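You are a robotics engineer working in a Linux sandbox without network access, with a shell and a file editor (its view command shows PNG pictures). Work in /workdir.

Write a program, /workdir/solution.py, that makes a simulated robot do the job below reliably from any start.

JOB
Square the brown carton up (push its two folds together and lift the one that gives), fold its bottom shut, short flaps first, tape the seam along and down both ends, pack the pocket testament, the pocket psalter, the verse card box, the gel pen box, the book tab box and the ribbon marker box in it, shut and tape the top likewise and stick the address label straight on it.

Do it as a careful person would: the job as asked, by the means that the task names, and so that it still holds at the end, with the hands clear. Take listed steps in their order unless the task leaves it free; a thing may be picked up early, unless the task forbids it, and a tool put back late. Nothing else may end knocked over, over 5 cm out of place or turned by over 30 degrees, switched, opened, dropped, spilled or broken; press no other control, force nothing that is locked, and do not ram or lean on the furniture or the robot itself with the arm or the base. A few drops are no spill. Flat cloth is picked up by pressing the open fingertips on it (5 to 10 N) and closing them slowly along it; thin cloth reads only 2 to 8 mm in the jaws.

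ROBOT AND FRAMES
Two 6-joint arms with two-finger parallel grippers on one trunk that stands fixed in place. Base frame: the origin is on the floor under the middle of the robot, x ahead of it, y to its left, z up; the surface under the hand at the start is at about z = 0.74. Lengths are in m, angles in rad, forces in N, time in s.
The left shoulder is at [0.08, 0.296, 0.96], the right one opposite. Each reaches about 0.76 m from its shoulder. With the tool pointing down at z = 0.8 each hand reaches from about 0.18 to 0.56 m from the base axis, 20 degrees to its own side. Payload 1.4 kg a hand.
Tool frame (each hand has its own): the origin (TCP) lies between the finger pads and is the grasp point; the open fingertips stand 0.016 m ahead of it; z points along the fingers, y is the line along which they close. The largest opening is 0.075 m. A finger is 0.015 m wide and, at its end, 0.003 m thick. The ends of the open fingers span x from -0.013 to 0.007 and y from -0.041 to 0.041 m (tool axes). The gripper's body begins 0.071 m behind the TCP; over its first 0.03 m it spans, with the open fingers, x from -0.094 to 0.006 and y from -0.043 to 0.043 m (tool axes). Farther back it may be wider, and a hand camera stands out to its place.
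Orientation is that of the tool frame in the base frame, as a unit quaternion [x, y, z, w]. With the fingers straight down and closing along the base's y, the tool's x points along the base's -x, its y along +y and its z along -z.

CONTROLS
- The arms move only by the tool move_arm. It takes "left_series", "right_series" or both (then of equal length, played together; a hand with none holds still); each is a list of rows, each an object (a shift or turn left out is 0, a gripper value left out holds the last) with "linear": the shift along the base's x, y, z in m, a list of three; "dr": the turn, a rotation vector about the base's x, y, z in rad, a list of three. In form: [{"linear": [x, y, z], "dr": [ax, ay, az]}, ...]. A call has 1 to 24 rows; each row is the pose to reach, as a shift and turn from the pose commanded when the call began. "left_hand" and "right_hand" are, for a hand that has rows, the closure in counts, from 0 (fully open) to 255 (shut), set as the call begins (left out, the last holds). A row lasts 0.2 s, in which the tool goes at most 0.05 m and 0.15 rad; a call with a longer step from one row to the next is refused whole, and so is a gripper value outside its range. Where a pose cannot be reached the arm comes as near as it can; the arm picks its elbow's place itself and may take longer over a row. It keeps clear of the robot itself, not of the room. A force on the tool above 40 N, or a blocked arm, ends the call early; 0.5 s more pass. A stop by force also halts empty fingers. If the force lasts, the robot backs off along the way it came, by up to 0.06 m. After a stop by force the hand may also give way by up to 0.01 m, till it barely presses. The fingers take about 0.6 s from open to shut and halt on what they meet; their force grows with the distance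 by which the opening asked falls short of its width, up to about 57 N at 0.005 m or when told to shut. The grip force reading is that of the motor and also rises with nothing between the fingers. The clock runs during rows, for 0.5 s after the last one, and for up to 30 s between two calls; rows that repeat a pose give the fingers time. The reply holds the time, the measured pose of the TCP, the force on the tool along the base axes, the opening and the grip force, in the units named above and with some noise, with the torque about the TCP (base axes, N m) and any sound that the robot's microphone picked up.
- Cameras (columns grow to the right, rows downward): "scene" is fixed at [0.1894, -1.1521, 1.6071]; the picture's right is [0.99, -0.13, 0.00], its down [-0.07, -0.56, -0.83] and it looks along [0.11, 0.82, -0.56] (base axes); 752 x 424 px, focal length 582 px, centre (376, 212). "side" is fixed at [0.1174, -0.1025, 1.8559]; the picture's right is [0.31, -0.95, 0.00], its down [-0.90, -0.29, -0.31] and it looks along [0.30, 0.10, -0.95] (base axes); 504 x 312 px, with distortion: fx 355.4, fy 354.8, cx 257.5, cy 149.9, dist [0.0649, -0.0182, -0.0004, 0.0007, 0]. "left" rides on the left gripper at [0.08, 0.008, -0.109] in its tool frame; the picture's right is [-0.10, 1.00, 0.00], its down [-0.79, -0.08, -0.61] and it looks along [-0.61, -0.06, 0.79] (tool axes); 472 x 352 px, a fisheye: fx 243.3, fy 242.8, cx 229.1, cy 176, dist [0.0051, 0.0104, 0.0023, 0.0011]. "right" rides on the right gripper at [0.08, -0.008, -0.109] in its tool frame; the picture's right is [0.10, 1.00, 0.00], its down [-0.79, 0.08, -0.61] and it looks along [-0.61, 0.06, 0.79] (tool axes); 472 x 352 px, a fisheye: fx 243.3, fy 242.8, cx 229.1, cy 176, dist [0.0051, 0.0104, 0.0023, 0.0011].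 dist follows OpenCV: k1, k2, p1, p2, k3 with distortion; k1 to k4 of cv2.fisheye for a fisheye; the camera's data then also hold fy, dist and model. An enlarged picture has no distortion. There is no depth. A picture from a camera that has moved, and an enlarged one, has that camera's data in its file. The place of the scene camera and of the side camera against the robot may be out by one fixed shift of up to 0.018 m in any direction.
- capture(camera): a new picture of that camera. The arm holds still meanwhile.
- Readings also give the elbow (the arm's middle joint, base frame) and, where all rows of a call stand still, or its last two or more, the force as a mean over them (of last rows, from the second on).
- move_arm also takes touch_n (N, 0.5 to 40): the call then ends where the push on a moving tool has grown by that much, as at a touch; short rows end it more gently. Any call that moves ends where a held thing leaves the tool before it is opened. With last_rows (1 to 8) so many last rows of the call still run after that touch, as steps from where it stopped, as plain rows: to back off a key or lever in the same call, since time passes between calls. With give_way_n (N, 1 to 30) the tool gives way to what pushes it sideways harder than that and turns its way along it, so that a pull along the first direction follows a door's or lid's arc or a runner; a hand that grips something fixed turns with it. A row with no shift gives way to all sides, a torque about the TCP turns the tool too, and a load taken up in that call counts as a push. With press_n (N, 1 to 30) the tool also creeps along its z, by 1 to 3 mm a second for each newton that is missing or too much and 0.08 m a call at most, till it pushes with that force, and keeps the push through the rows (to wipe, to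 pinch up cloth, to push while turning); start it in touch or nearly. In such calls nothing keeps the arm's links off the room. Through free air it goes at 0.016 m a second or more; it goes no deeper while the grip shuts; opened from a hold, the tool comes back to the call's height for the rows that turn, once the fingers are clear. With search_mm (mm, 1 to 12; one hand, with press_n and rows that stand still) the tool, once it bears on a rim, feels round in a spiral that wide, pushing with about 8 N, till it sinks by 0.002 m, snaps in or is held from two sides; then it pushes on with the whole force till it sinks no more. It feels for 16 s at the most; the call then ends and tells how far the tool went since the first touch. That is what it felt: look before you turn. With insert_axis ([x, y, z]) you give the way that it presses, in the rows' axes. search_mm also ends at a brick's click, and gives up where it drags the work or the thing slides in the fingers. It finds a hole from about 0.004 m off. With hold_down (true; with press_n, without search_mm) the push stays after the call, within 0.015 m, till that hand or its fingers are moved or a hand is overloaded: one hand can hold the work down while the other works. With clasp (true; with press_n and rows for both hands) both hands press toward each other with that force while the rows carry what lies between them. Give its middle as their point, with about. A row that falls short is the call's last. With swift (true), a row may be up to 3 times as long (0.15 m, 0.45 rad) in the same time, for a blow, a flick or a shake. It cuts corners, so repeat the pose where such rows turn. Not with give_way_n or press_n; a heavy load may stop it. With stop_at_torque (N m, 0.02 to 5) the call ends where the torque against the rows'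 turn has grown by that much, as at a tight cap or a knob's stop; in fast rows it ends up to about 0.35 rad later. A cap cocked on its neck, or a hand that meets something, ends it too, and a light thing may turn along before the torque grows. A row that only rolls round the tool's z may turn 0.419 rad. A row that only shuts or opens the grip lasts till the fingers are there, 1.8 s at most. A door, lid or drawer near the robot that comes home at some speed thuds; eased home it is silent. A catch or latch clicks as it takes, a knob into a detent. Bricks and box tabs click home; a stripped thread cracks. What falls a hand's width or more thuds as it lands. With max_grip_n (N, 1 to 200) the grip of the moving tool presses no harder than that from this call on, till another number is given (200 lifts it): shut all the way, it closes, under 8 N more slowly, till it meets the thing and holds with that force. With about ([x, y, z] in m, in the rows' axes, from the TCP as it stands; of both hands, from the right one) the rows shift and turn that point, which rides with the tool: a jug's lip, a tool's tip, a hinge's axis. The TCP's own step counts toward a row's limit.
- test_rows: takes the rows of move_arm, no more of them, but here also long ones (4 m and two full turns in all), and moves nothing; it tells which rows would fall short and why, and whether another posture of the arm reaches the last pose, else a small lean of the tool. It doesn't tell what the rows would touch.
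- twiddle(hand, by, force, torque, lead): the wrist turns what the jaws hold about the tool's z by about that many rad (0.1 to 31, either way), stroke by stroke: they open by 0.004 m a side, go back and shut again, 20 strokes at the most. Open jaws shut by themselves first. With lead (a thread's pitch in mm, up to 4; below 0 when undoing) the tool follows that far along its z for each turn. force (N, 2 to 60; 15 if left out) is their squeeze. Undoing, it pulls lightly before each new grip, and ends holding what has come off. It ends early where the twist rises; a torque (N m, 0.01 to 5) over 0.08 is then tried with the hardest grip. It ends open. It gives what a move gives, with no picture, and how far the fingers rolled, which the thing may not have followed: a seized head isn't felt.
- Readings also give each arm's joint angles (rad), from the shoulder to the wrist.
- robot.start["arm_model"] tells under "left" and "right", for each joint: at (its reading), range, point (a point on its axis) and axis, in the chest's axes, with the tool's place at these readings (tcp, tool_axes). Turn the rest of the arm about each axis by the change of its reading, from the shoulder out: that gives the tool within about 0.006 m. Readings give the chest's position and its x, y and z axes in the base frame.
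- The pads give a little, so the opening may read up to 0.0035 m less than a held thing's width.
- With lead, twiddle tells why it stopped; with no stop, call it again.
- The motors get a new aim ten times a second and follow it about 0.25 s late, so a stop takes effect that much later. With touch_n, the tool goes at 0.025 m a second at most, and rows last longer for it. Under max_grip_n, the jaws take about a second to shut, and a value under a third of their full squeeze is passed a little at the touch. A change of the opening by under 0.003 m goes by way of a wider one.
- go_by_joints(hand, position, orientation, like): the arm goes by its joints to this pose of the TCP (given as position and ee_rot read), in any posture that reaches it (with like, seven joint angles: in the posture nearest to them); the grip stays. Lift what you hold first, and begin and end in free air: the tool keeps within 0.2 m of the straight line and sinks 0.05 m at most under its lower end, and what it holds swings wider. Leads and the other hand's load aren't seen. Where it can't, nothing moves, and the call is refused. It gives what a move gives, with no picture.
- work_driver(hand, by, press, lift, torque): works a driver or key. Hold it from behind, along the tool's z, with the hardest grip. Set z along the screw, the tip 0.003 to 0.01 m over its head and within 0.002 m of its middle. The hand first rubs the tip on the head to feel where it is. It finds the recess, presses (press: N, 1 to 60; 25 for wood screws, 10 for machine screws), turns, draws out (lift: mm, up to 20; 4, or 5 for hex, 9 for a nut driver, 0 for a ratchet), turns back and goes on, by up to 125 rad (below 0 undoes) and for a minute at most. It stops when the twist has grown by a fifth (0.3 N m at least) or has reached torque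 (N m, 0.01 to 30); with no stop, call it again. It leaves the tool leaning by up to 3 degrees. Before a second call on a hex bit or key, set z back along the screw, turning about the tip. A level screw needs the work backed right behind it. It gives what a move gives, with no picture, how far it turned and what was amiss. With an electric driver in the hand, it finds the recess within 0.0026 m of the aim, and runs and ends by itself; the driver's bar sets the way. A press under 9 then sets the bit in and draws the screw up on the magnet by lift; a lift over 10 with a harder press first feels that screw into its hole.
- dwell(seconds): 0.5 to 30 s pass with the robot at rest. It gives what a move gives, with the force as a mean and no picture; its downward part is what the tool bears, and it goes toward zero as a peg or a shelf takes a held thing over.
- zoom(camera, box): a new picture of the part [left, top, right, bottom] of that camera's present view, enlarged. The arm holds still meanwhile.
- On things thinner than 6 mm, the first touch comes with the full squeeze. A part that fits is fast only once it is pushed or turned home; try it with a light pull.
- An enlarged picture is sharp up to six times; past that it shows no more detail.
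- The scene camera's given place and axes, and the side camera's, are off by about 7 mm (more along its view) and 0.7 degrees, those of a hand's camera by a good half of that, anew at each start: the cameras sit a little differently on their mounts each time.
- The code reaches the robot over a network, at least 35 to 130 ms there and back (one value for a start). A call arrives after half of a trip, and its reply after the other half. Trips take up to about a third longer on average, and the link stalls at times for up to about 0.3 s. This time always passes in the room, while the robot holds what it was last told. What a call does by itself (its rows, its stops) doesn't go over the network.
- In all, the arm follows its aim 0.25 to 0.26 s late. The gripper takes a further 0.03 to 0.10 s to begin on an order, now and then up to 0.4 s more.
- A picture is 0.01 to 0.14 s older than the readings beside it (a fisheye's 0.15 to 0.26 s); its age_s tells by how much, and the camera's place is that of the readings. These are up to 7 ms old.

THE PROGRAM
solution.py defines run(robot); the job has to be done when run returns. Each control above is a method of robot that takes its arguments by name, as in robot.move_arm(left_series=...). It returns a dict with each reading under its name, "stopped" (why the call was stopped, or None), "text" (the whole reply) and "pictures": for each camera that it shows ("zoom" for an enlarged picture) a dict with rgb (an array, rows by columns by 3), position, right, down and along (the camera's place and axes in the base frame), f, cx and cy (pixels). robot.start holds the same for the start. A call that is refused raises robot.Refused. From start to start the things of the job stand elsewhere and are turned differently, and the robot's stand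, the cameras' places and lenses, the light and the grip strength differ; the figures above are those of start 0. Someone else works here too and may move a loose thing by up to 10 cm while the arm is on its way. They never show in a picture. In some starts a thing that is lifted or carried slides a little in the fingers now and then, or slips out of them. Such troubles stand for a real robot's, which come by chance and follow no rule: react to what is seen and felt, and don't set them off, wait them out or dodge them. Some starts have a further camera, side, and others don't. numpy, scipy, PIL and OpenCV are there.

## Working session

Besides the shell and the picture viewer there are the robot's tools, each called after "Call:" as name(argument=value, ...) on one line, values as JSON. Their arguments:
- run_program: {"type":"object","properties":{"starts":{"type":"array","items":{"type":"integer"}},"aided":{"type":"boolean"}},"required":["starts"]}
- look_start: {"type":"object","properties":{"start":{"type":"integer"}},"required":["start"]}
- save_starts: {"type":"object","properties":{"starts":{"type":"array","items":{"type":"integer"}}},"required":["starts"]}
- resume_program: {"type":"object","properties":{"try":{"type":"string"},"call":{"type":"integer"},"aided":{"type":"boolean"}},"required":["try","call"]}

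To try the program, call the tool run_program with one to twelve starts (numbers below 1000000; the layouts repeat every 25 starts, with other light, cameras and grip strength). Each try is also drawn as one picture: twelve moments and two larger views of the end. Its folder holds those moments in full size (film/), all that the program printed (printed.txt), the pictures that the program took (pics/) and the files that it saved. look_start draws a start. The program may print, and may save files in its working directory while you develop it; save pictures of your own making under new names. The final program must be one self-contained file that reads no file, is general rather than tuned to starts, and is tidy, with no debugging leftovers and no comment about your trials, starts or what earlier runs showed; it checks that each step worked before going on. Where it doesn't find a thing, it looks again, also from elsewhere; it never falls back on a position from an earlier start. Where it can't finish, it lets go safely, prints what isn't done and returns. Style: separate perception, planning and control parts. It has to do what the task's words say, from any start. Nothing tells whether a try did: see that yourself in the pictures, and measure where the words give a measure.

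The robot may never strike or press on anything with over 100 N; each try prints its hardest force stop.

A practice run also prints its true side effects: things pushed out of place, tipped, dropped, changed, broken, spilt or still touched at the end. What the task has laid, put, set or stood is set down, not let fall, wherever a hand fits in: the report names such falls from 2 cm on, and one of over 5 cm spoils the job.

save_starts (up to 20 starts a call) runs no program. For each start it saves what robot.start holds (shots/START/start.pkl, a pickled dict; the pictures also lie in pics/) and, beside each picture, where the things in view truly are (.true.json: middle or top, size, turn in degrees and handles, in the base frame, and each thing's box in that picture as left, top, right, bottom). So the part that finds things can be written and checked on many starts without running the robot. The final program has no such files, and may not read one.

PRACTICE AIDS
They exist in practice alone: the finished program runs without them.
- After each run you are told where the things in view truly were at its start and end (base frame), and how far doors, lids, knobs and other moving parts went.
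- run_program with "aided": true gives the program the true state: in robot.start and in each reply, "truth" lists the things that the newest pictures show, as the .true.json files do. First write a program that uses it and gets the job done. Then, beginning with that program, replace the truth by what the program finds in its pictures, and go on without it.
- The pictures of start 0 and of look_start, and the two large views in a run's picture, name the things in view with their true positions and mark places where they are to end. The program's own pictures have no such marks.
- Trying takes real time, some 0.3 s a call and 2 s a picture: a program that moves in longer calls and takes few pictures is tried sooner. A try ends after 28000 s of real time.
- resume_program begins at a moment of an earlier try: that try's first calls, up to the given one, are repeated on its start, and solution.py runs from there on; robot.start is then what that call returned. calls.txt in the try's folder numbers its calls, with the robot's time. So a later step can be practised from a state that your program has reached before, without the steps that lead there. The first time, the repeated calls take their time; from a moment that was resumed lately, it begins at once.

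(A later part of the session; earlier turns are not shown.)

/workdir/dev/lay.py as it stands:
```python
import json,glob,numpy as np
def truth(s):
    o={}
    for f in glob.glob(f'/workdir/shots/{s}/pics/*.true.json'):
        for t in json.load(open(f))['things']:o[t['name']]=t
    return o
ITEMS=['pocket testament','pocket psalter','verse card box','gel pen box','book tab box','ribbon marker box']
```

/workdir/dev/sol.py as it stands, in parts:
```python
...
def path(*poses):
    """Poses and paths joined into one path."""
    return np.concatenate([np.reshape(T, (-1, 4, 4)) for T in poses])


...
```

```bash
cd /workdir; cat src/54_plan_tape.py src/56_plan_goods.py src/60_control.py; cat dev/fake.py dev/feas.py; cat tools/build tools/py tools/v
```

```text
# ======================================================================================
# Planning: the tape gun
# ======================================================================================

GRIP_ALONG = -0.245                 # where the handle is held
WORK_PITCH = 142                    # the grip's pitch at which both end walls are within reach
END_WALL = HALF_LENGTH + BOARD / 2


def gun_grip(pitch, along=0.0, across=0.0):
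    """The tool in the gun's frame; at pitch 0 it points down on the lying gun."""
    return at(GRIP_ALONG + along, GUN_HANDLE_Y, across) @ Ry(-pitch) @ DOWN


def bearing_gun(world, gun, grip, force=(0, 0, 0), weight=GUN_WEIGHT):
    """What to aim at so that the held gun gets to a pose and its roller exerts the force."""
    arm, (roller, balance) = world.arms["right"], place(inverse(grip), [(0, 0, 0), GUN_BALANCE])
    return arm.pressing(arm.pressing(gun @ grip, (0, 0, weight), balance), force, roller)


def reared(gun, angle, slide=0.0):
    """The lying gun with its handle raised by that angle, the roller's end still on the table."""
    foot = at(ROLLER, 0, -GUN_HALF_WIDTH)
    return gun @ at(slide) @ foot @ Ry(angle) @ inverse(foot)


def plan_take_gun(world):
    """Grip the handle lightly and rear the gun up, so that it swivels to the working grip."""
    gun, arm = world.gun, world.arms["right"]
    work = dict(touch=("table",), ignore=("gun",))

    def build(pitch, rear, slide):
        share = np.linspace(0, 1, 18)[1:]
        swivel = reared(gun, rear * share, slide * share) @ gun_grip(pitch + (WORK_PITCH - pitch) * share)
        return {"hover": Move({"right": at(z=0.07) @ gun @ gun_grip(pitch)}, opening={"right": 0.05}),
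                "lower": Move({"right": gun @ gun_grip(pitch)}, 0.02, 1, touch=("table", "gun")),
                "swivel": Move({"right": arm.pressing(swivel, (0, 0, GUN_WEIGHT / 2))}, 0.015, 2, **work),
                "lift": Move({"right": at(z=0.06) @ swivel[-1]}, 0.015, **work)}

    return Planner(world).tune(build, pitch=(20, 8, 35), rear=(62, 50, 76), slide=(0, -0.03, 0.08))


def plan_put_gun(world, home, held):
    """The reverse of taking it; held is the measured grip's pitch, along and across."""
    arm = world.arms["right"]
    work = dict(touch=("table",))

    def build(pitch, rear, slide):
        share = np.linspace(1, 0, 18)
        guns = reared(home, rear * share, slide * share)
        swivel = guns @ gun_grip(pitch + (held[0] - pitch) * share, *held[1:])
        return {"hover": Move({"right": bearing_gun(world, at(z=0.045) @ guns[0], gun_grip(*held))}),
                "land": Move({"right": swivel[0]}, 0.008, 2, **work),
                "swivel": Move({"right": arm.pressing(swivel, (0, 0, 1.5))}, 0.015, 2, **work),
                "free": Move({"right": at(z=0.08) @ swivel[-1]}, 0.03, opening={"right": 0.05}, **work)}

    return Planner(replace(world, load={})).tune(build, pitch=(20, 8, 35), rear=(62, 50, 76),
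                                                 slide=(0, -0.03, 0.08))


def rolling(world, grip, stations, step=0.006, rest=0):
    """Lead the roller through stations (y, z, tilt, force y, force z) in the seam's plane."""
    mouth = world.carton.mouth
    y, z, tilt, force_y, force_z = np.array(stations, float).T
    gun = mouth @ at(0, y, z) @ Ry(90) @ Rz(tilt)
    aim = bearing_gun(world, gun, grip, rotate(mouth, vec(0, force_y, force_z)))
    return Move({"right": aim}, step, rest, touch=("carton",))


def round_edge(side, angles, tilts, forces):
    """Stations on an end wall's upper edge; at angle 0 the roller is on top, at 90 on the wall."""
    return [(side * (END_WALL + ROLLER * sin(a)), ROLLER * cos(a), tilt,
             -side * force * sin(a), -force * cos(a))
            for a, tilt, force in zip(angles, tilts, forces)]


def strip_end(world, grip, stations, run_tilt, end_tilt):
    """From the seam over the right edge and down the wall, where the blade is tipped in."""
    wall = -END_WALL - ROLLER
    stations = (stations + [(0.01 - END_WALL, ROLLER, run_tilt, 0, -6)]
                + round_edge(-1, (0, 45, 90), np.linspace(run_tilt, end_tilt, 3), (4, 2.5, 2))
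                + [(wall, -0.02, end_tilt, 3, 0), (wall, -0.055, end_tilt, 3, 0)])
    return {"lay": rolling(world, grip, stations, rest=1),
            "cut": rolling(world, grip, [(wall, -0.055, 32, 3.5, 0)], 0.012, rest=1),
            "off": rolling(world, grip, [(wall - 0.03, -0.05, 35, 0, 0),
                                         (wall - 0.025, 0.03, 45, 0, 0)], 0.02)}


def plan_tack(world, grip):
    """Two fingertips shut the long flaps while a short strip is laid toward the right."""
    mouth, left = world.carton.mouth, world.arms["left"]

    def build(hold_y, hold_lean, start_y, run_tilt, end_tilt):
        def fingers(z, force):
            tool = mouth @ at(0, hold_y, z) @ Rx(-hold_lean) @ Rz(-90) @ DOWN @ FROM_TIP
            return left.pressing(tool, vec(z=-np.asarray(force)))

        return {"hover": Move({"left": fingers(0.085, 0)}, opening={"left": 0.066}),
                "hold": Move({"left": fingers([0.05, 0.025, 0], [0, 6, 12])}, 0.008, 1,
                             touch=("carton",)),
                "near": rolling(world, grip, [(start_y, 0.06, run_tilt, 0, 0)]),
                **strip_end(world, grip, [(start_y, ROLLER + 0.01, run_tilt, 0, 0),
                                          (start_y, ROLLER, run_tilt, 0, -6)], run_tilt, end_tilt)}

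    shut = replace(world, carton=world.carton.with_upper_flaps(90, 90, 90, 90))
    return Planner(shut).tune(build, hold_y=(0.07, 0.04, 0.09), hold_lean=(35, 10, 55),
                              start_y=(-0.03, -0.06, 0), run_tilt=(45, 25, 60),
                              end_tilt=(68, 58, 85))


def plan_strip(world, grip):
    """The left hand steadies the carton while one strip is laid from wall to wall."""
    mouth, left = world.carton.mouth, world.arms["left"]
    wall = END_WALL + ROLLER

    def build(hold_y, hold_yaw, hold_lean, start_tilt, run_tilt, end_tilt):
        spread = min(0.07, 0.024 / max(abs(sin(hold_yaw)), 0.1))

        def fingers(z, force):
            tool = mouth @ at(-0.058, hold_y, z) @ Rz(hold_yaw) @ Ry(-hold_lean) @ DOWN @ FROM_TIP
            return left.pressing(tool, vec(z=-np.asarray(force)))

        stations = ([(wall, -0.02, start_tilt, -2.5, 0)]
                    + round_edge(1, (90, 45, 0), [start_tilt] * 3, (1.5, 2, 4))
                    + [(END_WALL - 0.015, ROLLER, start_tilt + 5, 0, -6)])
        return {"hover": Move({"left": fingers(0.04, 0)}, opening={"left": spread}),
                "hold": Move({"left": fingers([0.01, 0], [0, 12])}, 0.008, 1, touch=("carton",)),
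                "near": rolling(world, grip, [(0, 0.05, run_tilt, 0, 0),
                                              (wall + 0.02, 0.035, start_tilt + 10, 0, 0),
                                              (wall + 0.02, -0.048, start_tilt, 0, 0)], 0.02),
                "set": rolling(world, grip, [(wall, -0.048, start_tilt, -2.5, 0)], rest=2),
                **strip_end(world, grip, stations, run_tilt, end_tilt)}

    return Planner(world).tune(build, hold_y=(0.065, -0.02, 0.075), hold_yaw=(-30, -60, 10),
                               hold_lean=(70, 35, 72), start_tilt=(15, 5, 25),
                               run_tilt=(45, 25, 60), end_tilt=(68, 58, 85))
# ======================================================================================
# Planning: the goods and the label
# ======================================================================================

# Two piles at the carton's right end, each listed from the bottom up, with its x in the carton.
PILES = ((-0.030, ("pocket testament", "verse card box", "pocket psalter")),
         (0.036, ("gel pen box", "ribbon marker box", "book tab box")))
FLOOR = 0.009                       # the carton's floor over the table
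TIP_HEIGHT = 0.009                  # of the fingertips over the underside of what they hold


def item_grip(pitch, along):
    """The tool in the item's frame, leaning so that hand and camera fit into the carton."""
    return at(along, 0, TIP_HEIGHT) @ Ry(-pitch) @ DOWN @ FROM_TIP


def plan_pick(world, name):
    length, width = ITEMS[name][:2]
    planner = Planner(world)

    def tuned(ground):
        def build(pitch, roll):
            tool = ground @ Rx(roll) @ item_grip(pitch, max(0.012, length / 2 - 0.035))
            return {"hover": Move({"left": at(z=0.055) @ tool},
                                  opening={"left": min(FULL_OPENING, width + 0.022)}),
                    "lower": Move({"left": tool}, 0.015, 1, touch=("table", *world.items),
                                  ignore=(name,))}

        return planner.tune(build, 60, pitch=(35, 31, 40), roll=(0, -8, 8))

    return max((tuned(world.items[name] @ Rz(yaw)) for yaw in (0, 180)), key=lambda p: p.room)


def plan_drag(world, name, goal):
    """Press the fingertips on an item and draw it over the table to a place (x, y)."""
    ground, height = world.items[name], ITEMS[name][2]
    arm = world.arms["left"]
    outward = origin(ground) - origin(arm.foot)
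    bearing = np.degrees(np.arctan2(outward[1], outward[0]))
    way = vec(*goal, TABLE) - origin(ground)

    def build(pitch, yaw):
        def finger(share, z, force):
            tool = (shift(origin(ground) + share * way) @ at(z=height + z) @ Rz(bearing + yaw)
                    @ Ry(-pitch) @ DOWN @ at(-0.006) @ FROM_TIP)
            return {"left": arm.pressing(tool, vec(z=-force) + 0.4 * force * share * unit(way))}

        return {"hover": Move(finger(0, 0.04, 0), opening={"left": 0.02}),
                "press": Move(finger(0, 0, 6), 0.008, 1, ignore=(name,)),
                "draw": Move(finger(1, 0, 6), 0.012, ignore=(name,)),
                "free": Move(finger(1, 0.05, 0), 0.015, ignore=(name,))}

    return Planner(world).tune(build, pitch=(30, 0, 62), yaw=(0, -40, 40))


def plan_stow(world, name, grip, pile_x, pile_height):
    """Lower the held item on its pile, the hand leaning away from the nearer long wall."""
    length, width = ITEMS[name][:2]
    floor = world.carton.ground @ at(z=FLOOR + pile_height)
    side = np.sign(pile_x)
    nearest_end = length / 2 - HALF_LENGTH + 0.008

    def build(y, lean, entry_x, entry_y, entry_lean):
        def tool(x, y, z, lean):
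            return floor @ at(x, y, z + abs(sin(lean)) * width / 2) @ Ry(-lean) @ Rz(-90) @ grip

        rim = 2 * LONG_HINGE + FLAP - pile_height
        way = blend(tool(entry_x, y + entry_y, rim + 0.025, entry_lean),
                    tool(pile_x, y, 0.03, side * lean), np.linspace(0, 1, 9))
        inside = dict(touch=("carton", "table"))
        return {"hover": Move({"left": way[0]}, **inside),
                "enter": Move({"left": way[1:]}, 0.02, **inside),
                "land": Move({"left": tool(pile_x, y, 0.002, side * lean)}, 0.007, 1, **inside),
                "free": Move({"left": way[::-1]}, 0.03, opening={"left": width + 0.007}, **inside)}

    return Planner(world).tune(build, y=(max(-0.052, nearest_end), nearest_end, -0.02),
                               lean=(10, 0, 18), entry_x=(pile_x / 3, -0.03, 0.03),
                               entry_y=(0.005, 0, 0.04), entry_lean=(5, -10, 25))


def plan_peel(world):
    """Pinch the label's free end, one finger over and one under it, and lift it off."""
    def build(pitch, yaw):
        def pinch(x, z):
            return {"right": world.feeder @ at(-0.03) @ Rz(yaw) @ at(x, 0, z) @ Ry(pitch - 90)
                    @ Rz(-90) @ DOWN @ FROM_TIP}

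        return {"hover": Move(pinch(-0.04, 0.04), opening={"right": 0.031}),
                "enter": Move(pinch([-0.04, 0], 0), 0.01, 2, touch=("feeder",)),
                "peel": Move(pinch([0, 0.01, 0, 0], [0.02, 0.045, 0.08, 0.13]), 0.006,
                             touch=("feeder",))}

    return Planner(world).tune(build, pitch=(30, 25, 48), yaw=(0, -35, 35))


LABEL_X = -0.039                    # the middle of the near long flap


def plan_label(world, pitch, yaw):
    """Lay the label along the near flap, far end first; the left hand presses it on."""
    mouth, left = world.carton.mouth, world.arms["left"]
    work = dict(touch=("carton",))

    def build(y, lean, forward):
        def lay(back, z):
            return {"right": mouth @ at(LABEL_X, y - 0.03) @ Rz(yaw) @ at(0, -np.asarray(back), z)
                    @ Rx(90 - pitch) @ DOWN @ FROM_TIP}

        def press(along, z, force):
            tool = (mouth @ at(LABEL_X, y + np.asarray(along), z) @ Rz(forward) @ Rx(-lean) @ Rz(-90)
                    @ DOWN @ FROM_TIP)
            return left.pressing(tool, vec(z=-np.asarray(force)))

        dabs = [press(along, [0.015, 0.004, 0.015], [0, 8, 0]) for along in (0.015, -0.01, -0.035)]
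        return {"hover": Move({**lay(-0.015, 0.09), "left": press(0.13, 0.06, 0)},
                              opening={"left": 0.036}),
                "lay": Move(lay([-0.015, -0.005, 0], [0.045, 0.025, 0.005]), 0.007, 1, **work),
                "press": Move({"left": press(0.038, [0.03, 0.004], [0, 8])}, 0.01, 1, **work),
                "open": Move(lay(0, 0.016), rest=3, opening={"right": 0.025}, **work),
                "out": Move(lay([0.045, 0.08, 0.15], [0.025, 0.035, 0.06]), 0.008, **work),
                "dab": Move({"left": path(press(0.038, 0.015, 0), *dabs)}, 0.008, **work),
                "free": Move({"left": press(0, 0.06, 0)}, **work)}

    return Planner(world).tune(build, y=(0, -0.03, 0.03), lean=(45, 30, 60), forward=(0, -10, 30))
# ======================================================================================
# Control
# ======================================================================================

class Control:
    """Plays moves on the robot and keeps the latest readings."""

    ROWS = 24

    def __init__(self, robot, world):
        self.robot, self.world = robot, world
        self.reply = robot.start
        self.heard = []
        for hand in HANDS:
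            world.aim[hand] = self.reading(hand)

    def reading(self, hand):
        return tool_reading(self.reply, hand)

    def tool(self, hand):
        """Where the tool truly is, as far as the readings tell."""
        return self.world.arms[hand].true(self.reading(hand))

    def tip(self, hand):
        return origin(self.tool(hand) @ inverse(FROM_TIP))

    def width(self, hand):
        return self.reply[f"{hand}_gripper_width"]

    def wait(self, seconds):
        self.reply = self.robot.dwell(seconds=seconds)

    def play(self, *moves, **options):
        """Play moves one after the other; a stop or a row that falls short is a setback."""
        self.heard = []
        for move in moves:
            arms, aim = self.world.arms, self.world.aim
            spin = min(0.13, 0.04 + 3 * move.step)
            true = subdivide({hand: path(self.world.tool(hand), poses)
                              for hand, poses in move.paths.items()}, move.step, spin)
            rows = subdivide({hand: path(aim[hand], arms[hand].reading(poses[1:]))
                              for hand, poses in true.items()}, 0.048, 0.145)
            rows = {hand: path(poses[1:], *[poses[-1]] * move.rest) for hand, poses in rows.items()}
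            self.world.opening.update(move.opening)
            closures = {f"{hand}_hand": int(round(255 * (1 - opening / FULL_OPENING)))
                        for hand, opening in move.opening.items()}
            for first in range(0, max(map(len, rows.values())), self.ROWS):
                batch = {hand: poses[first:first + self.ROWS] for hand, poses in rows.items()}
                self.send(batch, {**closures, **options})

    def send(self, rows, options):
        series = {}
        for hand, poses in rows.items():
            steps = zip(*difference(self.world.aim[hand], poses))
            series[f"{hand}_series"] = [{"linear": move.tolist(), "dr": spin.tolist()}
                                        for move, spin in steps]
        self.reply = self.robot.move_arm(**series, **options)
        lines = self.reply["text"].splitlines()
        for line in lines:
            if line.startswith("heard:"):
                self.heard += line[len("heard:"):].replace(",", " ").split()
        trouble = self.reply["stopped"] or next((l for l in lines if "out of reach" in l), None)
        for hand, poses in rows.items():
            self.world.aim[hand] = self.reading(hand) if trouble else poses[-1]
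        if trouble:
            raise Setback(trouble)

    def grip(self, hand, force=200):
        """Shut the fingers with at most that force; gives the width of what they hold."""
        still = Move({hand: self.world.tool(hand)}, rest=5, opening={hand: 0.0})
        self.play(still, max_grip_n=force)
        self.world.opening[hand] = self.width(hand)
        return self.width(hand)

    def release(self, hand, opening):
        self.play(Move({hand: self.world.tool(hand)}, rest=2, opening={hand: opening}),
                  max_grip_n=200)
        self.world.load.pop(hand, None)
"""worlds built from the saved truth, for offline planning"""
import sys;sys.path.insert(0,'/workdir/dev')
from sol import *
import lay,pickle,time
np.set_printoptions(precision=3,suppress=True,linewidth=200)
PARKQ={'left':np.array([.3,-.4,.2,1.2,0,0]),'right':np.array([-.3,-.4,.2,1.2,0,0])}
def world(s,seed=None):
    t=lay.truth(s);w=World();c=t['brown carton']
    if seed is not None:
        r=np.random.default_rng(seed);w.arms={h:Arm(h,r.normal(0,.8,18)*Arm.ERROR_SPREAD) for h in HANDS}
    w.carton=Carton(on_table(*c['centre'][:2],c['yaw']+90));w.fixed=fixed_solids(w.carton)
    w.items={n:on_table(*t[n]['centre'][:2],t[n]['yaw']+90) for n in ITEMS}
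    l=t['address label'];w.feeder=shift(l['centre'])@Rz(l['yaw']+90)
    w.gun=at(l['centre'][0]+.1415,l['centre'][1]+.14-.0505,.769)
    for h in HANDS:w.aim[h]=w.arms[h].frames(PARKQ[h])[-1]
    return w
def explain(P,moves,lim=.95,n_=2):
    tools,opening=dict(P.tools),dict(P.world.opening);o=[]
    for n,m in moves.items():
        opening.update(m.opening);r=P.rooms(m,tools,opening)
        names=[h[0]+'.'+k for h in HANDS if h in m.paths for k in('joint','free','work','self')]+['arms']
        for k,a in zip(names,r):
            if a.min()<lim:
                x=''
                if 'joint' in k: h='left' if k[0]=='l' else 'right';x=np.degrees(P.world.arms[h].posture(path(m.paths[h])[a.argmin()])[0]).round().astype(int)
                o.append(f'{n}:{k}[{a.argmin()}]={a.min():.2f}{x}')
        tools.update({h:path(p)[-1] for h,p in m.paths.items()})
    return ' '.join(o[:n_])
def fmt(v): return ' '.join(f'{k}={x:.3g}' for k,x in v.items())
from fake import *
def after(w,plan):
    for m in plan.moves.values():
        w.opening.update(m.opening)
        for h,p in m.paths.items(): w.aim[h]=w.arms[h].reading(path(p)[-1])
def park(w):
    for h in HANDS:w.aim[h]=w.arms[h].frames(PARKQ[h])[-1]
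which=sys.argv[1]
for s in map(int,sys.argv[2:]):
    w=world(s,s);o=[];t=time.time()
    def rep(n,p,lim=.6):
        o.append(f'{n} {p.room:.1f}'+(' <'+explain(Planner(w),p.moves,p.room+.01,1)+'>' if p.room<lim else ''));return p
    x,y,_=origin(w.carton.ground);zone=(x-.06,x+.05,y-.12,y-.01)
    if 's' in which:
        after(w,rep('crack',plan_crack(w,(14,20,26))));w.carton=replace(w.carton,wall=23);rep('raise',plan_raise(w))
    w.carton=Carton(on_table(x,y-np.clip(y+.05,.04,.07)),0,90);park(w)
    for k in range(3):
        v=dict(zip('xy',np.clip(WORK_PLACE[:2],zone[::2],zone[1::2])),yaw=3)
        if 't' in which: v=rep('tum',plan_tumble(w,zone)).values
        w.carton=replace(w.carton,ground=on_table(v['x'],v['y'],v['yaw']),tumbles=k+1)
        if k==1:continue
        if k==2 and 'p' in which:
            for px,names in PILES:
                n=names[0];g=item_grip(35,max(0.012,ITEMS[n][0]/2-0.035));w.opening['left']=ITEMS[n][1];p=rep('stow',plan_stow(w,n,g,px,0));o.append(fmt(p.values))
        if 'f' in which: rep('flap',plan_flaps(w,146,146 if k==0 else 92))
        w.carton=w.carton.with_upper_flaps(90,90,90,90)
        if 'g' in which:
            rep('take',plan_take_gun(w));g=gun_grip(140);w2=replace(w,gun=None,load={'right':gun_solids(inverse(g))},aim=dict(w.aim,right=w.arms['right'].frames(np.array([-.8,-.4,-.2,.6,0,0]))[-1]));w,w2=w2,w
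            rep('tack',plan_tack(w,g));rep('strip',plan_strip(w,g));w=w2
    if 'l' in which: p=rep('peel',plan_peel(w));o.append(fmt(p.values));rep('label',plan_label(w,**p.values))
    print(s,f"({v['x']:.2f},{v['y']:.2f}) {time.time()-t:.0f}s",' '.join(o))
#!/bin/bash
# build [out]: joins src/*.py into one file
out=${1:-/workdir/dev/sol.py}; first=1; : > $out.tmp
for f in /workdir/src/*.py; do [ $first = 1 ] || printf '\n\n' >> $out.tmp; first=0; cat $f >> $out.tmp; done; mv $out.tmp $out
#!/bin/bash
# py script [args]: rebuilds dev/sol.py and runs a dev script against it
/workdir/tools/build; OMP_NUM_THREADS=1 OPENBLAS_NUM_THREADS=1 PYTHONPATH=$PYTHONPATH:/workdir/dev exec python3 "$@"
#!/bin/bash
# v cols width [glob] [run] : montage of the pictures saved by a run
d=${4:+$(ls -d /workdir/runs/${4}_*)}; d=${d:-$(ls -d /workdir/runs/* | sort -V | tail -1)}
python3 /workdir/tools/mont.py a $1 $2 $(eval ls $d/${3:-v*}.png)
```

```bash
cd /workdir; cat dev/ctl.py dev/steps.py; cat solution.py
```

```text
import numpy as np,cv2,pickle,glob,copy
from kin import *
np.set_printoptions(precision=4,suppress=True,linewidth=200)
HANDS=('left','right')
def interp(A,B,s): return pose(A[:3,3]+(B[:3,3]-A[:3,3])*s,rot(rotvec(B[:3,:3]@A[:3,:3].T)*s)@A[:3,:3])
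def project(p,X):
    c=(np.atleast_2d(X)-p['position'])@np.c_[p['right'],p['down'],p['along']]
    if p.get('model')=='fisheye':
        r=np.hypot(c[:,0],c[:,1]);th=np.arctan2(r,c[:,2]);k=p['dist']
        d=th*(1+k[0]*th**2+k[1]*th**4+k[2]*th**6+k[3]*th**8)
        return np.c_[p['cx']+p['f']*d*c[:,0]/r,p['cy']+p['fy']*d*c[:,1]/r]
    return np.c_[p['cx']+p['f']*c[:,0]/c[:,2],p['cy']+p['f']*c[:,1]/c[:,2]]
class Bot:
    def __init__(s,robot,start,run=None,call=None):
        s.cal={h:Calib(h,x) for h,x in pickle.load(open(f'/workdir/dev/cal{start}.pkl','rb')).items()}
        s.log=[];s.robot=robot;s.r=robot.start;s.n=0
        s.cams=dict(robot.start['pictures'])
        if 'left_position' not in s.r: s.r=robot.dwell(seconds=0.5);s.n+=1
        s.cmd={h:s.T(h) for h in HANDS};s.truth={t['name']:t for t in robot.start.get('truth',[])};s.k=0;s.hist={};s.mem={};s.seen=dict(s.truth)
        if run:
            s.hist=pickle.load(open(glob.glob(f'/workdir/runs/{run:03d}_start{start}*/hist.pkl')[0],'rb'))
            s.hist={k:v for k,v in s.hist.items() if k<=call};s.n+=call
            s.cmd,t,s.mem=copy.deepcopy(s.hist[max(s.hist)]);t.update(s.truth);s.truth=t
    def note(s):
        s.hist[s.n]=copy.deepcopy((s.cmd,s.truth,s.mem));pickle.dump(s.hist,open('hist.pkl','wb'))
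    def T(s,h): return s.cal[h].true(s.Tr(h))
    def Tr(s,h): return pose(s.r[h+'_position'],Rotation.from_quat(s.r[h+'_ee_rot']).as_matrix())
    def q(s,h): return canon(h,s.r[h+'_joint angles'])
    def F(s,h): return np.array(s.r[h+'_ft_force'])
    def move(s,left=None,right=None,v=0.04,w=0.13,lg=None,rg=None,hold=0,say=True,**kw):
        P={h:([p] if isinstance(p,np.ndarray) else list(p)) for h,p in (('left',left),('right',right)) if p is not None}
        for h,g in (('left',lg),('right',rg)):
            if g is not None:
                kw[h+'_hand']=int(g)
                if h not in P:P[h]=[s.cmd[h]]*max([1]+[len(p) for p in P.values()])
        rd={};rows={h:[] for h in P};cur={h:s.cmd[h] for h in P}
        for i in range(len(next(iter(P.values())))):
            n=max(int(np.ceil(max(np.linalg.norm(P[h][i][:3,3]-cur[h][:3,3])/v,np.linalg.norm(rotvec(P[h][i][:3,:3]@cur[h][:3,:3].T))/w,1e-6))) for h in P)
            for h in P:
                rows[h]+=[interp(cur[h],P[h][i],(k+1)/n) for k in range(n)];cur[h]=P[h][i]
        for h in P:
            rows[h]+=[cur[h]]*hold
            rd[h]=[s.cal[h].read(T) for T in rows[h]]
            m=[ik(h,T) for T in rd[h]];k=int(np.argmin([a[1] for a in m]))
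            if m[k][1]<0.005: print('  !! margin',h,k,len(m),np.degrees(m[k][0]).round(),round(m[k][1],3))
            for i,(q,mg) in enumerate(m):
                if mg<0.005: rd[h][i]=fk(h,np.clip(q,LO+.005,HI-.005));rows[h][i]=s.cal[h].true(rd[h][i])
        prev={h:s.cal[h].read(s.cmd[h]) for h in P};r2={h:[] for h in P};t2={h:[] for h in P}
        for i in range(len(next(iter(rows.values())))):
            n=max(int(np.ceil(max(np.linalg.norm(rd[h][i][:3,3]-prev[h][:3,3])/.048,np.linalg.norm(rotvec(rd[h][i][:3,:3]@prev[h][:3,:3].T))/.145,1e-6))) for h in P)
            for h in P:
                mid=[interp(prev[h],rd[h][i],(k+1)/n) for k in range(n-1)];r2[h]+=mid+[rd[h][i]];t2[h]+=[s.cal[h].true(T) for T in mid]+[rows[h][i]];prev[h]=rd[h][i]
        rd,rows=r2,t2
        N=len(next(iter(rows.values())))
        for a in range(0,N,24):
            c0={h:s.cal[h].read(s.cmd[h]) for h in P}
            arg={h+'_series':[{'linear':(T[:3,3]-c0[h][:3,3]).tolist(),'dr':rotvec(T[:3,:3]@c0[h][:3,:3].T).tolist()} for T in rd[h][a:a+24]] for h in P}
            s.r=s.robot.move_arm(**arg,**kw);s.n+=1
            for h in P:s.cmd[h]=rows[h][a:a+24][-1]
            if s.r['stopped']:break
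        if not s.r['stopped']:
            for h in P: s.log.append((h,ik(h,s.cal[h].read(s.cmd[h]))[0],ik(h,s.Tr(h))[0],s.F(h),np.array(s.r[h+'_ft_torque'])))
            pickle.dump(s.log,open('log.pkl','wb'))
        if say:
            for h in P: print(f"#{s.n} t={s.r['time']} {h[0]} p={s.T(h)[:3,3]} e={np.round((s.T(h)[:3,3]-s.cmd[h][:3,3])*1000,1)} er={np.round(np.degrees(rotvec(s.T(h)[:3,:3]@s.cmd[h][:3,:3].T)),1)} F={s.F(h)} w={s.r[h+'_gripper_width']}")
        extra=[l for l in s.r['text'].split('\n') if not l.startswith(('left_','right_','time','chest','stops so','left joints','right joints'))]
        if extra: print('   TEXT',extra)
        if s.r['stopped']:
            for h in P:s.cmd[h]=s.T(h)
        if s.r.get('truth'): s.seen={t['name']:t for t in s.r['truth']};s.truth.update(s.seen)
        s.note()
        return s.r['stopped']
    def keep(s,r,key,name):
        s.n+=1;s.seen={t['name']:t for t in r.get('truth',[])};s.truth.update(s.seen)
        p=r['pictures'][key]
        if name:
            s.k+=1;cv2.imwrite(f'v{s.k:02d}_{name}.png',p['rgb'][:,:,::-1])
        s.note()
        return p
    def cap(s,cam,name=None):
        p=s.keep(s.robot.capture(camera=cam),cam,name);s.cams[cam]=p;return p
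    def zoom(s,cam,X,rad,name=None):
        X=np.asarray(X,float)
        if cam not in s.cams or cam in HANDS: s.cap(cam)
        p=s.cams[cam];u=project(p,X)[0];r=rad*p['f']/np.linalg.norm(X-p['position']);h,w=p['rgb'].shape[:2]
        box=[int(max(0,u[0]-r)),int(max(0,u[1]-r)),int(min(w,u[0]+r)),int(min(h,u[1]+r))]
        return s.keep(s.robot.zoom(camera=cam,box=box),'zoom',name)
    def state(s):
        o=[]
        for n,t in sorted(s.seen.items()):
            if 'now' in t:o.append(''.join(a[0] for a in n.split()[2:])+f"={t['now']:.0f}")
            elif n in('brown carton','red tape gun'):o.append(f"{n.split()[-1]} {t['centre']} yaw {t['yaw']} tilt {t['tilt']}")
        print('   T:',' '.join(o))
    def jmove(s,left=None,right=None,**kw):
        G={h:T for h,T in(('left',left),('right',right)) if T is not None}
        Q={h:(ik(h,s.cal[h].read(s.cmd[h]))[0],ik(h,s.cal[h].read(T))[0]) for h,T in G.items()}
        n=int(max(np.abs(b-a).max() for a,b in Q.values())/0.08)+1
        return s.move(**{h:[s.cal[h].true(fk(h,a+(b-a)*(k+1)/n)) for k in range(n)] for h,(a,b) in Q.items()},**kw)
    def dwell(s,t): s.r=s.robot.dwell(seconds=t);s.n+=1
d=np.radians
def up(T,z,x=0,y=0): return pose([x,y,z])@T

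KJ=np.array([280,280,280,13.5,13.5,12.])
def push(h,T,F,at=(-0.003,0,0.014)):
    q=ik(h,T)[0];Ts=chain(h,q);A=axes(Ts);p=app(T,at)
    tau=np.array([A[j]@np.cross(p-Ts[j][:3,3],F) for j in range(6)])
    return fk(h,q+tau/KJ)
from ctl import *
RL=rx(d(-35))@DOWN
def flatframe(b):
    c=b.truth['brown carton'];return pose([*c['centre'][:2],0.74],rz(np.radians(c['yaw']+90)))
def tipl(C,y,z): return C@pose([0,y,z],RL)@pose([0,.002,-0.015])
def tipr(C,y,z,t=0,pit=0,deep=0): return C@pose([0,y,z],rx(d(t))@ry(d(-pit))@DOWN)@pose([0,-.003-deep*.18,-0.015+deep])
def square(b):
    C=b.mem['C']=flatframe(b)
    b.move(left=tipl(C,.125,.04),right=tipr(C,-.275,.05),lg=255,rg=255,say=False)
    b.move(left=tipl(C,.114,.012),right=tipr(C,-.272,.004),v=0.02,say=False)
    b.move(left=tipl(C,.114,-.001),v=0.004,hold=1,say=False)
    b.move(right=tipr(C,-.253,.004),v=0.005,hold=1,say=False)
    def hold(z,F):
        u=unit([0,.37,-z-.005]);Fw=C[:3,:3]@u*F
        return dict(left=push('left',tipl(C,.114,0),-Fw),right=push('right',tipr(C,-.256,.004+z,-5),Fw))
    b.move(**hold(0,6),v=0.008,say=False)
    for F in (14,20,24,28,32):
        b.move(**hold(0.025,F),v=0.01,w=0.05,say=False)
        if b.seen['brown carton left wall']['now']>4:break
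    print('crack',F)
def arc2(C,a,F,dz=0,down=0):
    tl=np.interp(a,[15,90,135],[-5,-15,-5]);pit=np.interp(a,[15,90],[0,12]);deep=np.interp(a,[15,90],[.004,.002]);a=d(a)
    Cc=np.array([0,-0.107-0.15*np.cos(a),0.003+0.15*np.sin(a)]);Fw=C[:3,:3]@unit(np.array([0,0.114,0.003])-Cc)*F
    return push('left',tipl(C,.114,dz),-Fw*[1,1,0]),push('right',tipr(C,Cc[1]-.002,Cc[2]+dz,tl,pit,deep),Fw-[0,0,down])
def square2(b):
    C=b.mem['C'];C1=pose([C[0,3],min(C[1,3]-0.04,0),0.74])
    P=[arc2(interp(C,C1,np.interp(a,[55,85],[0,1])),a,np.interp(a,[15,30,50],[18,12,5]),np.interp(a,[45,55,85,95],[0,.01,.01,0])) for a in np.arange(15,96,2.5)]
    b.move(left=[p[0] for p in P],right=[p[1] for p in P],v=0.012,hold=2);b.state()
    b.mem['C']=C1;b.note()
def fork(C,a,t,lift=0,back=0,w=0.05,pit=10):
    # upper fingertip over the top wall, lower one against the right wall
    a=d(a);Cc=np.array([0,-0.110-0.15*np.cos(a),0.005+0.15*np.sin(a)])
    R=rx(d(t))@ry(d(-pit))@DOWN
    return C@pose(Cc+[0,0.045-back,lift],R)@pose([-.004,-w/2,-.015])
def square3(b):
    C=b.mem['C'];C1=pose([C[0,3],min(C[1,3]-0.04,0),0.74])
    P=[arc2(C,a,np.interp(a,[15,30,50],[18,12,5])) for a in np.arange(15,76,5)]+[arc2(C,a,1) for a in np.arange(70,29,-10)]
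    b.move(left=[p[0] for p in P],right=[p[1] for p in P],v=0.016,say=False);b.state()
    b.move(right=[up(b.cmd['right'],0,y=-0.015),up(b.cmd['right'],0.04,y=-0.015)],say=False);b.state()
    a0=b.seen['brown carton left wall']['now']
    b.move(right=fork(C,a0,25,.04,.01),rg=85,say=False)
    b.move(right=fork(C,a0,25,.005,.01),v=.02,say=False);b.state()
    def both(C,a,dz):
        Fw=C[:3,:3]@[0,np.interp(a,[30,50,90],[2,6,4]),0]
        return push('left',tipl(C,.114,dz),-Fw),push('right',fork(C,a,25,.005+dz,np.interp(a,[60,90],[-.008,0])),Fw)
    P=[both(interp(C,C1,np.interp(a,[60,90],[0,1])),a,np.interp(a,[50,60,90,100],[0,.008,.008,0])) for a in np.arange(a0,101,2.5)]
    b.move(left=[p[0] for p in P],right=[p[1] for p in P],v=0.012,hold=1);b.state()
    C=b.mem['C']=C1
    def over(a,Fz,Fy=0): return push('right',fork(C,a,np.interp(a,[100,135],[25,10])),np.array([0,Fy,-Fz]))
    b.move(right=over(101,13,2.5),v=.005,hold=1);b.state()
    b.move(left=[up(b.cmd['left'],0.015,y=0.015),up(b.cmd['left'],0.1,y=0.05),up(b.cmd['left'],0.14,y=0.16)],say=False);b.state()
    b.move(right=[over(a,np.interp(a,[100,135],[13,10]),np.interp(a,[100,120],[2.5,0])) for a in np.arange(103,137,3)],v=0.012,hold=1);b.state()
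    b.move(right=[over(a,np.interp(a,[90,135],[1,5])) for a in np.arange(135,89,-5)],v=0.015);b.state()
    b.move(right=up(b.cmd['right'],0.04,y=-0.02),v=0.015,say=False);b.state()
def clasp(h,B,c,ph,g,flip,gap=0.113):
    s=SIDE[h];e=np.array([np.cos(ph),0,-np.sin(ph)]);n=np.array([0,-s,0.])
    z=n*np.cos(g)+e*np.sin(g);x=flip*(e*np.cos(g)-n*np.sin(g))
    return B@pose(np.array(c)-n*gap,frame(z,x))@pose([0.006 if flip>0 else -0.006,0,-0.015])
def tip(p,R): return pose(p,R)@pose([0,0,-.015])
def shortflap(h,B,a,r=0.05,x=-0.035,t=None,F=0):
    # B: frame at the middle of the hinge plane; a: fold angle (deg)
    s=SIDE[h];t=np.interp(a,[0,90,150],[45,25,8]) if t is None else t;a=d(a)
    u=np.array([0,-s*np.sin(a),np.cos(a)]);n=np.array([0,s*np.cos(a),np.sin(a)])
    return push(h,B@tip(np.array([x,s*0.111,-0.003])+r*u+0.003*n,rx(d(-s*t))@ry(d(-12))@DOWN),-F*B[:3,:3]@n)
def longflap(h,B,a,r=0.062,F=0):
    # left hand takes the near flap, right hand the far one
    s=SIDE[h];y=s*np.interp(a,[30,90],[0.005,0.05]);pit=25 if h=='left' else 5;a=d(a)
    u=np.array([s*np.sin(a),0,np.cos(a)]);n=np.array([-s*np.cos(a),0,np.sin(a)])
    T=B@tip(np.array([-s*0.0765,y,0])+r*u+(0.002+0.006*np.cos(a))*n,rx(d(-s*50))@ry(d(-pit))@DOWN)
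    return push(h,T,-F*B[:3,:3]@n)
GX=-0.245
def grip(be): be=d(be);return pose([GX,0.0335,0],frame([np.sin(be),0,-np.cos(be)],[-np.cos(be),0,-np.sin(be)]))
def gunframe(b):
    t=b.truth['red tape gun'];return pose(t['centre'],rz(d(t['yaw'])))@pose([0.1415,-0.0505,0])
def raised(G,e): P=pose([.012,0,-.029]);return G@P@pose(R=ry(d(e)))@inv(P)
def gun(B,y,z,tilt,x=0): return B@pose([x,y,z],rz(d(90))@np.c_[[0,0,-1],[1,0,0],[0,-1,0]]@rz(d(tilt)))
def takegun(b):
    G=b.mem['G']=gunframe(b)
    b.jmove(right=up(G@grip(20),0.1),rg=80,say=False)
    b.move(right=G@grip(20),v=.02,hold=1)
    b.move(rg=255,max_grip_n=12,hold=5)
    b.move(right=[raised(G,e)@grip(20+e*120/68) for e in np.arange(4,69,4)],v=.015,w=.08,hold=2);b.state()
    b.move(rg=255,max_grip_n=200,hold=3)
def bar(B,x,y,z,F=0,yaw=-10,pit=23):
    return push('left',B@pose([x,y,z],rz(d(yaw))@ry(d(pit))@frame([1,0,0],[0,-1,0]))@pose([0,-.0405,-.015]),np.array([0,0,-F]),at=(0,.04,.015))
def held(B,y,z,tilt,F=(0,0,0),x=0):
    g=HOLD['g'];T=gun(B,y,z,tilt,x)@g
    return push('right',push('right',T,np.array([0,0,4.5]),at=app(inv(g),[-.125,.05,0])),B[:3,:3]@F,at=app(inv(g),[0,0,0]))
def roller(b,B):
    G=inv(B)@b.T('right')@inv(HOLD['g']);print('   roller',G[:3,3],'tilt',np.degrees(np.arctan2(G[1,0],-G[2,0])).round(1),'axis',G[:3,2])
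HOLD={'g':grip(140)}
def fitgrip(b):
    from scipy.optimize import least_squares
    t=b.truth['red tape gun'];T=b.T('right')
    def g(x): return pose([x[1],x[3],x[2]])@grip(x[0])
    def res(x):
        G=T@inv(g(x))
        return np.r_[(app(G,[-.1415,.0505,0])-t['centre'])/.001,(np.degrees(np.arccos(abs(G[2,2])))-t['tilt'])/.4,wrap(np.arctan2(G[1,0],G[0,0])-d(t['yaw']))*np.hypot(*G[:2,0])/d(.3),np.array(x[1:])/[.01,.01,.001]]
    r=least_squares(res,[b.mem.get('be',133),0,0,0],x_scale=[1,.001,.001,.001]);print('   grip',r.x,r.fun.round(1));HOLD['g']=b.mem['g']=g(r.x);b.mem['be']=r.x[0]
def loaded(G,g,F=4.5): return push('right',G@g,np.array([0,0,F]),at=app(inv(g),[-.125,.05,0]))
def putgun(b):
    G=b.mem['G'];g=HOLD['g'];be=b.mem['be'];S=g@inv(grip(be))
    b.jmove(right=loaded(up(raised(G,68),.05),g),say=False)
    b.move(right=loaded(up(raised(G,68),-.003),g),v=.008,hold=2);b.state()
    b.move(rg=255,max_grip_n=12,hold=5,say=False)
    b.move(right=[loaded(raised(G,e),S@grip(20+e*(be-20)/68),2.2) for e in np.arange(64,-1,-4)],v=.015,w=.08,hold=2);b.state()
    b.move(rg=80,max_grip_n=200,hold=2,say=False);b.move(right=up(b.cmd['right'],.12),say=False);b.state()
def pinch(L,x,z,pit): return L@pose([x,0,z],ry(d(pit))@frame([1,0,0],[0,1,0]))@pose([0,0,-.015])
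import sys; sys.path.insert(0,'/workdir/dev')
from steps import *
def run(robot):
    b=Bot(robot,10,39,180);D=[]
    c=b.truth['brown carton'];B=pose([*c['centre'][:2],.866],rz(d(c['yaw']+90)))@pose([.0765,0,0])
    def look(n,X=None,r=.28):
        p=b.zoom('scene',app(B,[0,0,0]) if X is None else X,r,n);b.state();D.append((p,{h:b.T(h) for h in HANDS},{h:b.Tr(h) for h in HANDS}));pickle.dump(D,open('data.pkl','wb'))
    def hands(B,c,gap=0.113,F=0,g=35):
        return {h:push(h,clasp(h,B,c,d(42 if h=='left' else 25),d(g),-1,gap),-SIDE[h]*F*B[:3,1]) for h in HANDS}
    def path(P,**k): b.move(**{h:[p[h] for p in P] for h in HANDS},**k)
    c=[0,0,0]
    b.jmove(**hands(up(B,0.09),c,0.16),lg=60,rg=60,say=False)
    b.move(**hands(B,c,0.125));look('pre')
    b.move(**hands(B,c,F=6),v=0.006,hold=2);b.state()
    E=pose([.39,-.04,.866])
    path([hands(up(interp(B,E,t/90),z)@pose(R=ry(d(t))),c,F=6) for t,z in ((0,.02),(15,.035),(30,.04),(45,.04),(60,.025),(75,.005),(90,-.03))],v=0.015,w=0.08,hold=1);look('turned')
    B2=up(E,-.05)@pose(R=ry(d(90)))
    b.move(**hands(B2,c,F=6),v=0.004,hold=1);b.state()
    b.move(**hands(B2,c,0.135),v=0.01,hold=1,say=False);look('free')
    t=b.truth['brown carton'];B=pose([*t['centre'][:2],.818],rz(d((t['yaw']+180)%180-90)));c=[-.012,0,.03]
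    b.move(**hands(B,c,0.135),say=False)
    b.move(**hands(B,c,0.125),say=False)
    b.move(**hands(B,c,F=6),v=0.006,hold=2);b.state()
    E=pose([.37,-.03,.818],rz(d(3)))
    path([hands(up(interp(B,E,t/90),z)@pose(R=ry(d(t))),c,F=6,g=35+t/9) for t,z in ((0,.02),(15,.03),(30,.035),(45,.035),(60,.03),(75,.015),(90,-.005))],v=0.015,w=0.08,hold=1);look('turned')
    B2=up(E,-.027)@pose(R=ry(d(90)))
    b.move(**hands(B2,c,F=6,g=45),v=0.004,hold=1);b.state()
    b.move(**hands(B2,c,0.14,g=45),v=0.01,hold=1,say=False);look('free')
    b.move(**hands(up(B2,.1),c,0.15,g=55),say=False)
    look('rhand',app(b.T('right'),[-.03,0,-.12]),.19);look('lhand',app(b.T('left'),[-.03,0,-.12]),.19)
```

```bash
cd /workdir; cat dev/lay.py; python3 -c "
import sys;sys.path.insert(0,'dev')
import lay
t=lay.truth(10)
for k,v in t.items(): print(k,{a:b for a,b in v.items() if a not in('name','box')})
print([s for s in range(25) if 'red tape gun' in lay.truth(s)])
" | cut -c1-260; ls shots/10 shots/10/pics; cat dev/vis.py
```

```text
import json,glob,numpy as np
def truth(s):
    o={}
    for f in glob.glob(f'/workdir/shots/{s}/pics/*.true.json'):
        for t in json.load(open(f))['things']:o[t['name']]=t
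    return o
ITEMS=['pocket testament','pocket psalter','verse card box','gel pen box','book tab box','ribbon marker box']
brown carton {'centre': [0.387, -0.009, 0.742], 'size': [0.22, 0.101, 0.004], 'yaw': -100.0, 'tilt': 0, 'foot_top_z': [0.74, 0.743]}
pocket testament {'centre': [0.304, 0.186, 0.752], 'size': [0.056, 0.088, 0.024], 'yaw': -78.0, 'tilt': 0, 'foot_top_z': [0.74, 0.764]}
brown carton inside {'top': [0.343, -0.001, 0.818], 'size': [0.208, 0.138], 'yaw': -100.0}
pocket psalter {'centre': [0.255, 0.299, 0.749], 'size': [0.054, 0.084, 0.018], 'yaw': 80.0, 'tilt': 0, 'foot_top_z': [0.74, 0.758]}
verse card box {'centre': [0.423, 0.167, 0.752], 'size': [0.052, 0.088, 0.024], 'yaw': -91.0, 'tilt': 0, 'foot_top_z': [0.74, 0.764]}
gel pen box {'centre': [0.547, 0.259, 0.751], 'size': [0.044, 0.145, 0.022], 'yaw': -179.0, 'tilt': 0, 'foot_top_z': [0.74, 0.762]}
book tab box {'centre': [0.431, 0.303, 0.75], 'size': [0.04, 0.07, 0.02], 'yaw': -149.0, 'tilt': 0, 'foot_top_z': [0.74, 0.76]}
ribbon marker box {'centre': [0.648, 0.311, 0.75], 'size': [0.036, 0.1, 0.02], 'yaw': -68.0, 'tilt': 0, 'foot_top_z': [0.74, 0.76]}
address label {'centre': [0.446, -0.493, 0.815], 'size': [0.062, 0.1, 0.0], 'yaw': -92.0, 'tilt': 0, 'foot_top_z': [0.814, 0.816]}
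brown carton back bottom flap {'centre': [0.274, -0.142, 0.751], 'handles': [[0.239, -0.172, 0.751]], 'moves': 'turns', 'axis': [-0.17, -0.99, 0.0], 'pivot': [0.312, -0.148, 0.751], 'now': 0.0, 'shut_open': [90.0, 0.0]}
brown carton front bottom flap {'centre': [0.3, 0.006, 0.742], 'handles': [[0.276, 0.046, 0.742]], 'moves': 'turns', 'axis': [0.17, 0.99, 0.0], 'pivot': [0.337, 0.0, 0.742], 'now': 0.0, 'shut_open': [90.0, 0.0]}
brown carton left bottom flap {'centre': [0.309, 0.04, 0.748], 'handles': [[0.276, 0.021, 0.749]], 'moves': 'turns', 'axis': [-0.17, -0.99, 0.03], 'pivot': [0.347, 0.034, 0.748], 'now': 0.0, 'shut_open': [90.0, 0.0]}
brown carton right bottom flap {'centre': [0.272, -0.177, 0.744], 'handles': [[0.247, -0.148, 0.744]], 'moves': 'turns', 'axis': [0.17, 0.99, -0.03], 'pivot': [0.31, -0.183, 0.744], 'now': -0.0, 'shut_open': [90.0, 0.0]}
brown carton back wall {'centre': [0.362, -0.157, 0.751], 'moves': 'turns', 'axis': [-0.99, 0.17, 0.0], 'pivot': [0.344, -0.265, 0.749], 'now': 178.0, 'shut_open': [90.0, 0.0]}
brown carton left wall {'centre': [0.393, 0.026, 0.748], 'moves': 'turns', 'axis': [-0.99, 0.17, 0.0], 'pivot': [0.381, -0.048, 0.749], 'now': 2.0, 'shut_open': [90.0, 0.0]}
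brown carton right wall {'centre': [0.356, -0.192, 0.744], 'moves': 'turns', 'axis': [-0.99, 0.17, 0.0], 'pivot': [0.369, -0.117, 0.743], 'now': 2.0, 'shut_open': [90.0, 0.0]}
[21]
shots/10:
pics
start.pkl

shots/10/pics:
000_left.json
000_left.png
000_left.true.json
000_right.json
000_right.png
000_right.true.json
000_scene.json
000_scene.png
000_scene.true.json
000_side.json
000_side.png
000_side.true.json
import numpy as np,cv2
from kin import *
from scipy.optimize import least_squares
class View:
    def __init__(s,p,T=None):
        s.rgb=p['rgb'];s.img=p['rgb'].astype(np.float32);s.f=np.array([p['f'],p.get('fy',p['f'])]);s.c=np.array([p['cx'],p['cy']])-0.5
        s.model=p.get('model');s.k=p.get('dist')
        U,_,V=np.linalg.svd(np.c_[p['right'],p['down'],p['along']])
        s.T0=pose(p['position'],U@V);s.T=s.T0 if T is None else T
    def proj(s,X,T=None):
        T=s.T if T is None else T
        c=(np.atleast_2d(X)-T[:3,3])@T[:3,:3]
        if s.model=='fisheye':
            r=np.hypot(c[:,0],c[:,1])+1e-12;th=np.arctan2(r,c[:,2]);k=s.k;t2=th*th
            return s.c+s.f*c[:,:2]*(th*(1+t2*(k[0]+t2*(k[1]+t2*(k[2]+t2*k[3]))))/r)[:,None]
        n=c[:,:2]/np.maximum(c[:,2:],1e-3)
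        if s.model=='radial':
            r2=(n*n).sum(1,keepdims=True);n=n*(1+s.k[0]*r2+s.k[1]*r2*r2)
        return s.c+s.f*n
    def rays(s,u):
        n=(np.atleast_2d(u)-s.c)/s.f
        if s.model=='fisheye':
            d=np.linalg.norm(n,axis=1)+1e-12;th=d.copy();k=s.k
            for _ in range(6): t2=th*th;th=d/(1+t2*(k[0]+t2*(k[1]+t2*(k[2]+t2*k[3]))))
            v=np.c_[n*(np.sin(th)/d)[:,None],np.cos(th)]
        else: v=np.c_[n,np.ones(len(n))];v/=np.linalg.norm(v,axis=1,keepdims=True)
        return v@s.T[:3,:3].T
    def on_plane(s,u,z):
        r=s.rays(u);return s.T[:3,3]+r*((z-s.T[2,3])/r[:,2])[:,None]
    def sample(s,u):
        u=u.astype(np.float32);return cv2.remap(s.img,u[...,0],u[...,1],cv2.INTER_LINEAR)
TH=0.003;L=0.22;W=0.15;FL=0.075
def panels(sq,fl=None):
    """boxes (pose, half sizes) in the carton frame: x bottom->top, y right->left, z front->back, origin mid of front wall's inner face"""
    fl=fl or {};out={}
    c,s=np.cos(sq),np.sin(sq)
    A=np.array([0,L/2,0]);B=-A;d=np.array([0,-W*c,W*s])
    for n,p,q in(('f',B,A),('l',A,A+d),('b',A+d,B+d),('r',B+d,B)):
        y=unit(q-p);Tw=pose((p+q)/2,np.c_[[1,0,0],y,np.cross([1,0,0],y)])   # z inward
        hw=np.linalg.norm(q-p)/2;hh=0.0505 if n in'fb' else 0.047
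        out[n]=(Tw@pose([0,0,-TH/2]),np.array([hh,hw,TH/2]))
        for e,sg in(('b',-1),('t',1)):
            out[n+e]=(Tw@pose([sg*hh,0,-TH/2],ry(-sg*fl.get(n+e,0)))@pose([sg*FL/2,0,0]),np.array([FL/2,hw-0.003,TH/2]))
    return out
def hits(boxes,o,X):
    """entry and exit parameter of rays o->X for each box"""
    t0=[];
    for T,h in boxes:
        a=(o-T[:3,3])@T[:3,:3];d=(X-o)@T[:3,:3];d=np.where(np.abs(d)<1e-12,1e-12,d)
        t1=(-h-a)/d;t2=(h-a)/d;lo=np.minimum(t1,t2).max(1);hi=np.maximum(t1,t2).min(1)
        t0.append(np.where((lo<hi)&(hi>0),lo,np.inf))
    return np.array(t0)
def outline(boxes,o,step=0.006,gap=0.004):
    P=[];N=[];I=[];D=[]
    for i,(T,h) in enumerate(boxes):
        a=(o-T[:3,3])@T[:3,:3]
        for k in range(3):
            if h[k]<0.005:continue
            u,v=(k+1)%3,(k+2)%3
            for su in(-1,1):
                for sv in(-1,1):
                    if (su*a[u]>h[u])==(sv*a[v]>h[v]):continue
                    n=max(2,int(2*h[k]/step));p=np.zeros((n,3));p[:,u]=su*h[u];p[:,v]=sv*h[v];p[:,k]=(np.arange(n)+.5)/n*2*h[k]-h[k]
                    e=np.eye(3)[k];m=unit(np.cross(e,p[0]-a));m*=np.sign(m[u]*su+m[v]*sv)
                    P.append(p);N.append(np.tile(T[:3,:3]@m,(n,1)));D.append(np.tile(T[:3,k],(n,1)));I+=[i]*n
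    P=np.vstack(P);N=np.vstack(N);D=np.vstack(D);I=np.array(I)
    X=place(boxes,I,P)
    ok=np.isinf(hits(boxes,o,X+N*0.0003)).all(0)&np.isinf(hits(boxes,o,X+N*gap)).all(0)&np.isinf(hits(boxes,o,X+N*gap/2)).all(0)
    return I[ok],P[ok],X[ok],N[ok],D[ok]
def place(boxes,I,P):
    Ts=np.array([b[0] for b in boxes])[I];return np.einsum('nij,nj->ni',Ts[:,:3,:3],P)+Ts[:,:3,3]
def chroma(c):
    l=np.log(c+6.0);return np.stack([l[...,0]-l[...,1],l[...,1]-l[...,2]],-1)
def find_edges(v,X,N,D,like,reach):
    u=v.proj(X);t=v.proj(X+D*1e-3)-u;n=np.c_[t[:,1],-t[:,0]];n/=np.linalg.norm(n,axis=1,keepdims=True)+1e-12
    n*=np.sign(((v.proj(X+N*1e-3)-u)*n).sum(1))[:,None]
    s=np.arange(-reach-4,reach+4.1,0.5);U=u[:,None]+s[None,:,None]*n[:,None];c=v.sample(U);p=like(c)
    cs=np.cumsum(p,1);k=6
    sc=((cs[:,k:-k]-cs[:,:-2*k])-(cs[:,2*k:]-cs[:,k:-k]))/k;sc=sc[:,2:-2]
    j=(sc-0.15*np.abs(s[k+2:-k-2])/reach).argmax(1);r=np.arange(len(u));q=sc[r,j];j=j+k+2
    w=c[r[:,None],j[:,None]+np.arange(-7,8)];f=w[...,0]-w[...,2]
    g=np.maximum(f[:,:-1]-f[:,1:],0)**2;off=s[j]+(g*(np.arange(-7,7)+.5)*.5).sum(1)/(g.sum(1)+1e-6)
    e=u+n*off[:,None];h,wd=v.img.shape[:2]
    ok=(q>0.5)&(w[:,-1].mean(1)>0.35*w[:,0].mean(1))&(e[:,0]>5)&(e[:,1]>5)&(e[:,0]<wd-6)&(e[:,1]<h-6)
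    return ok,e,n
```

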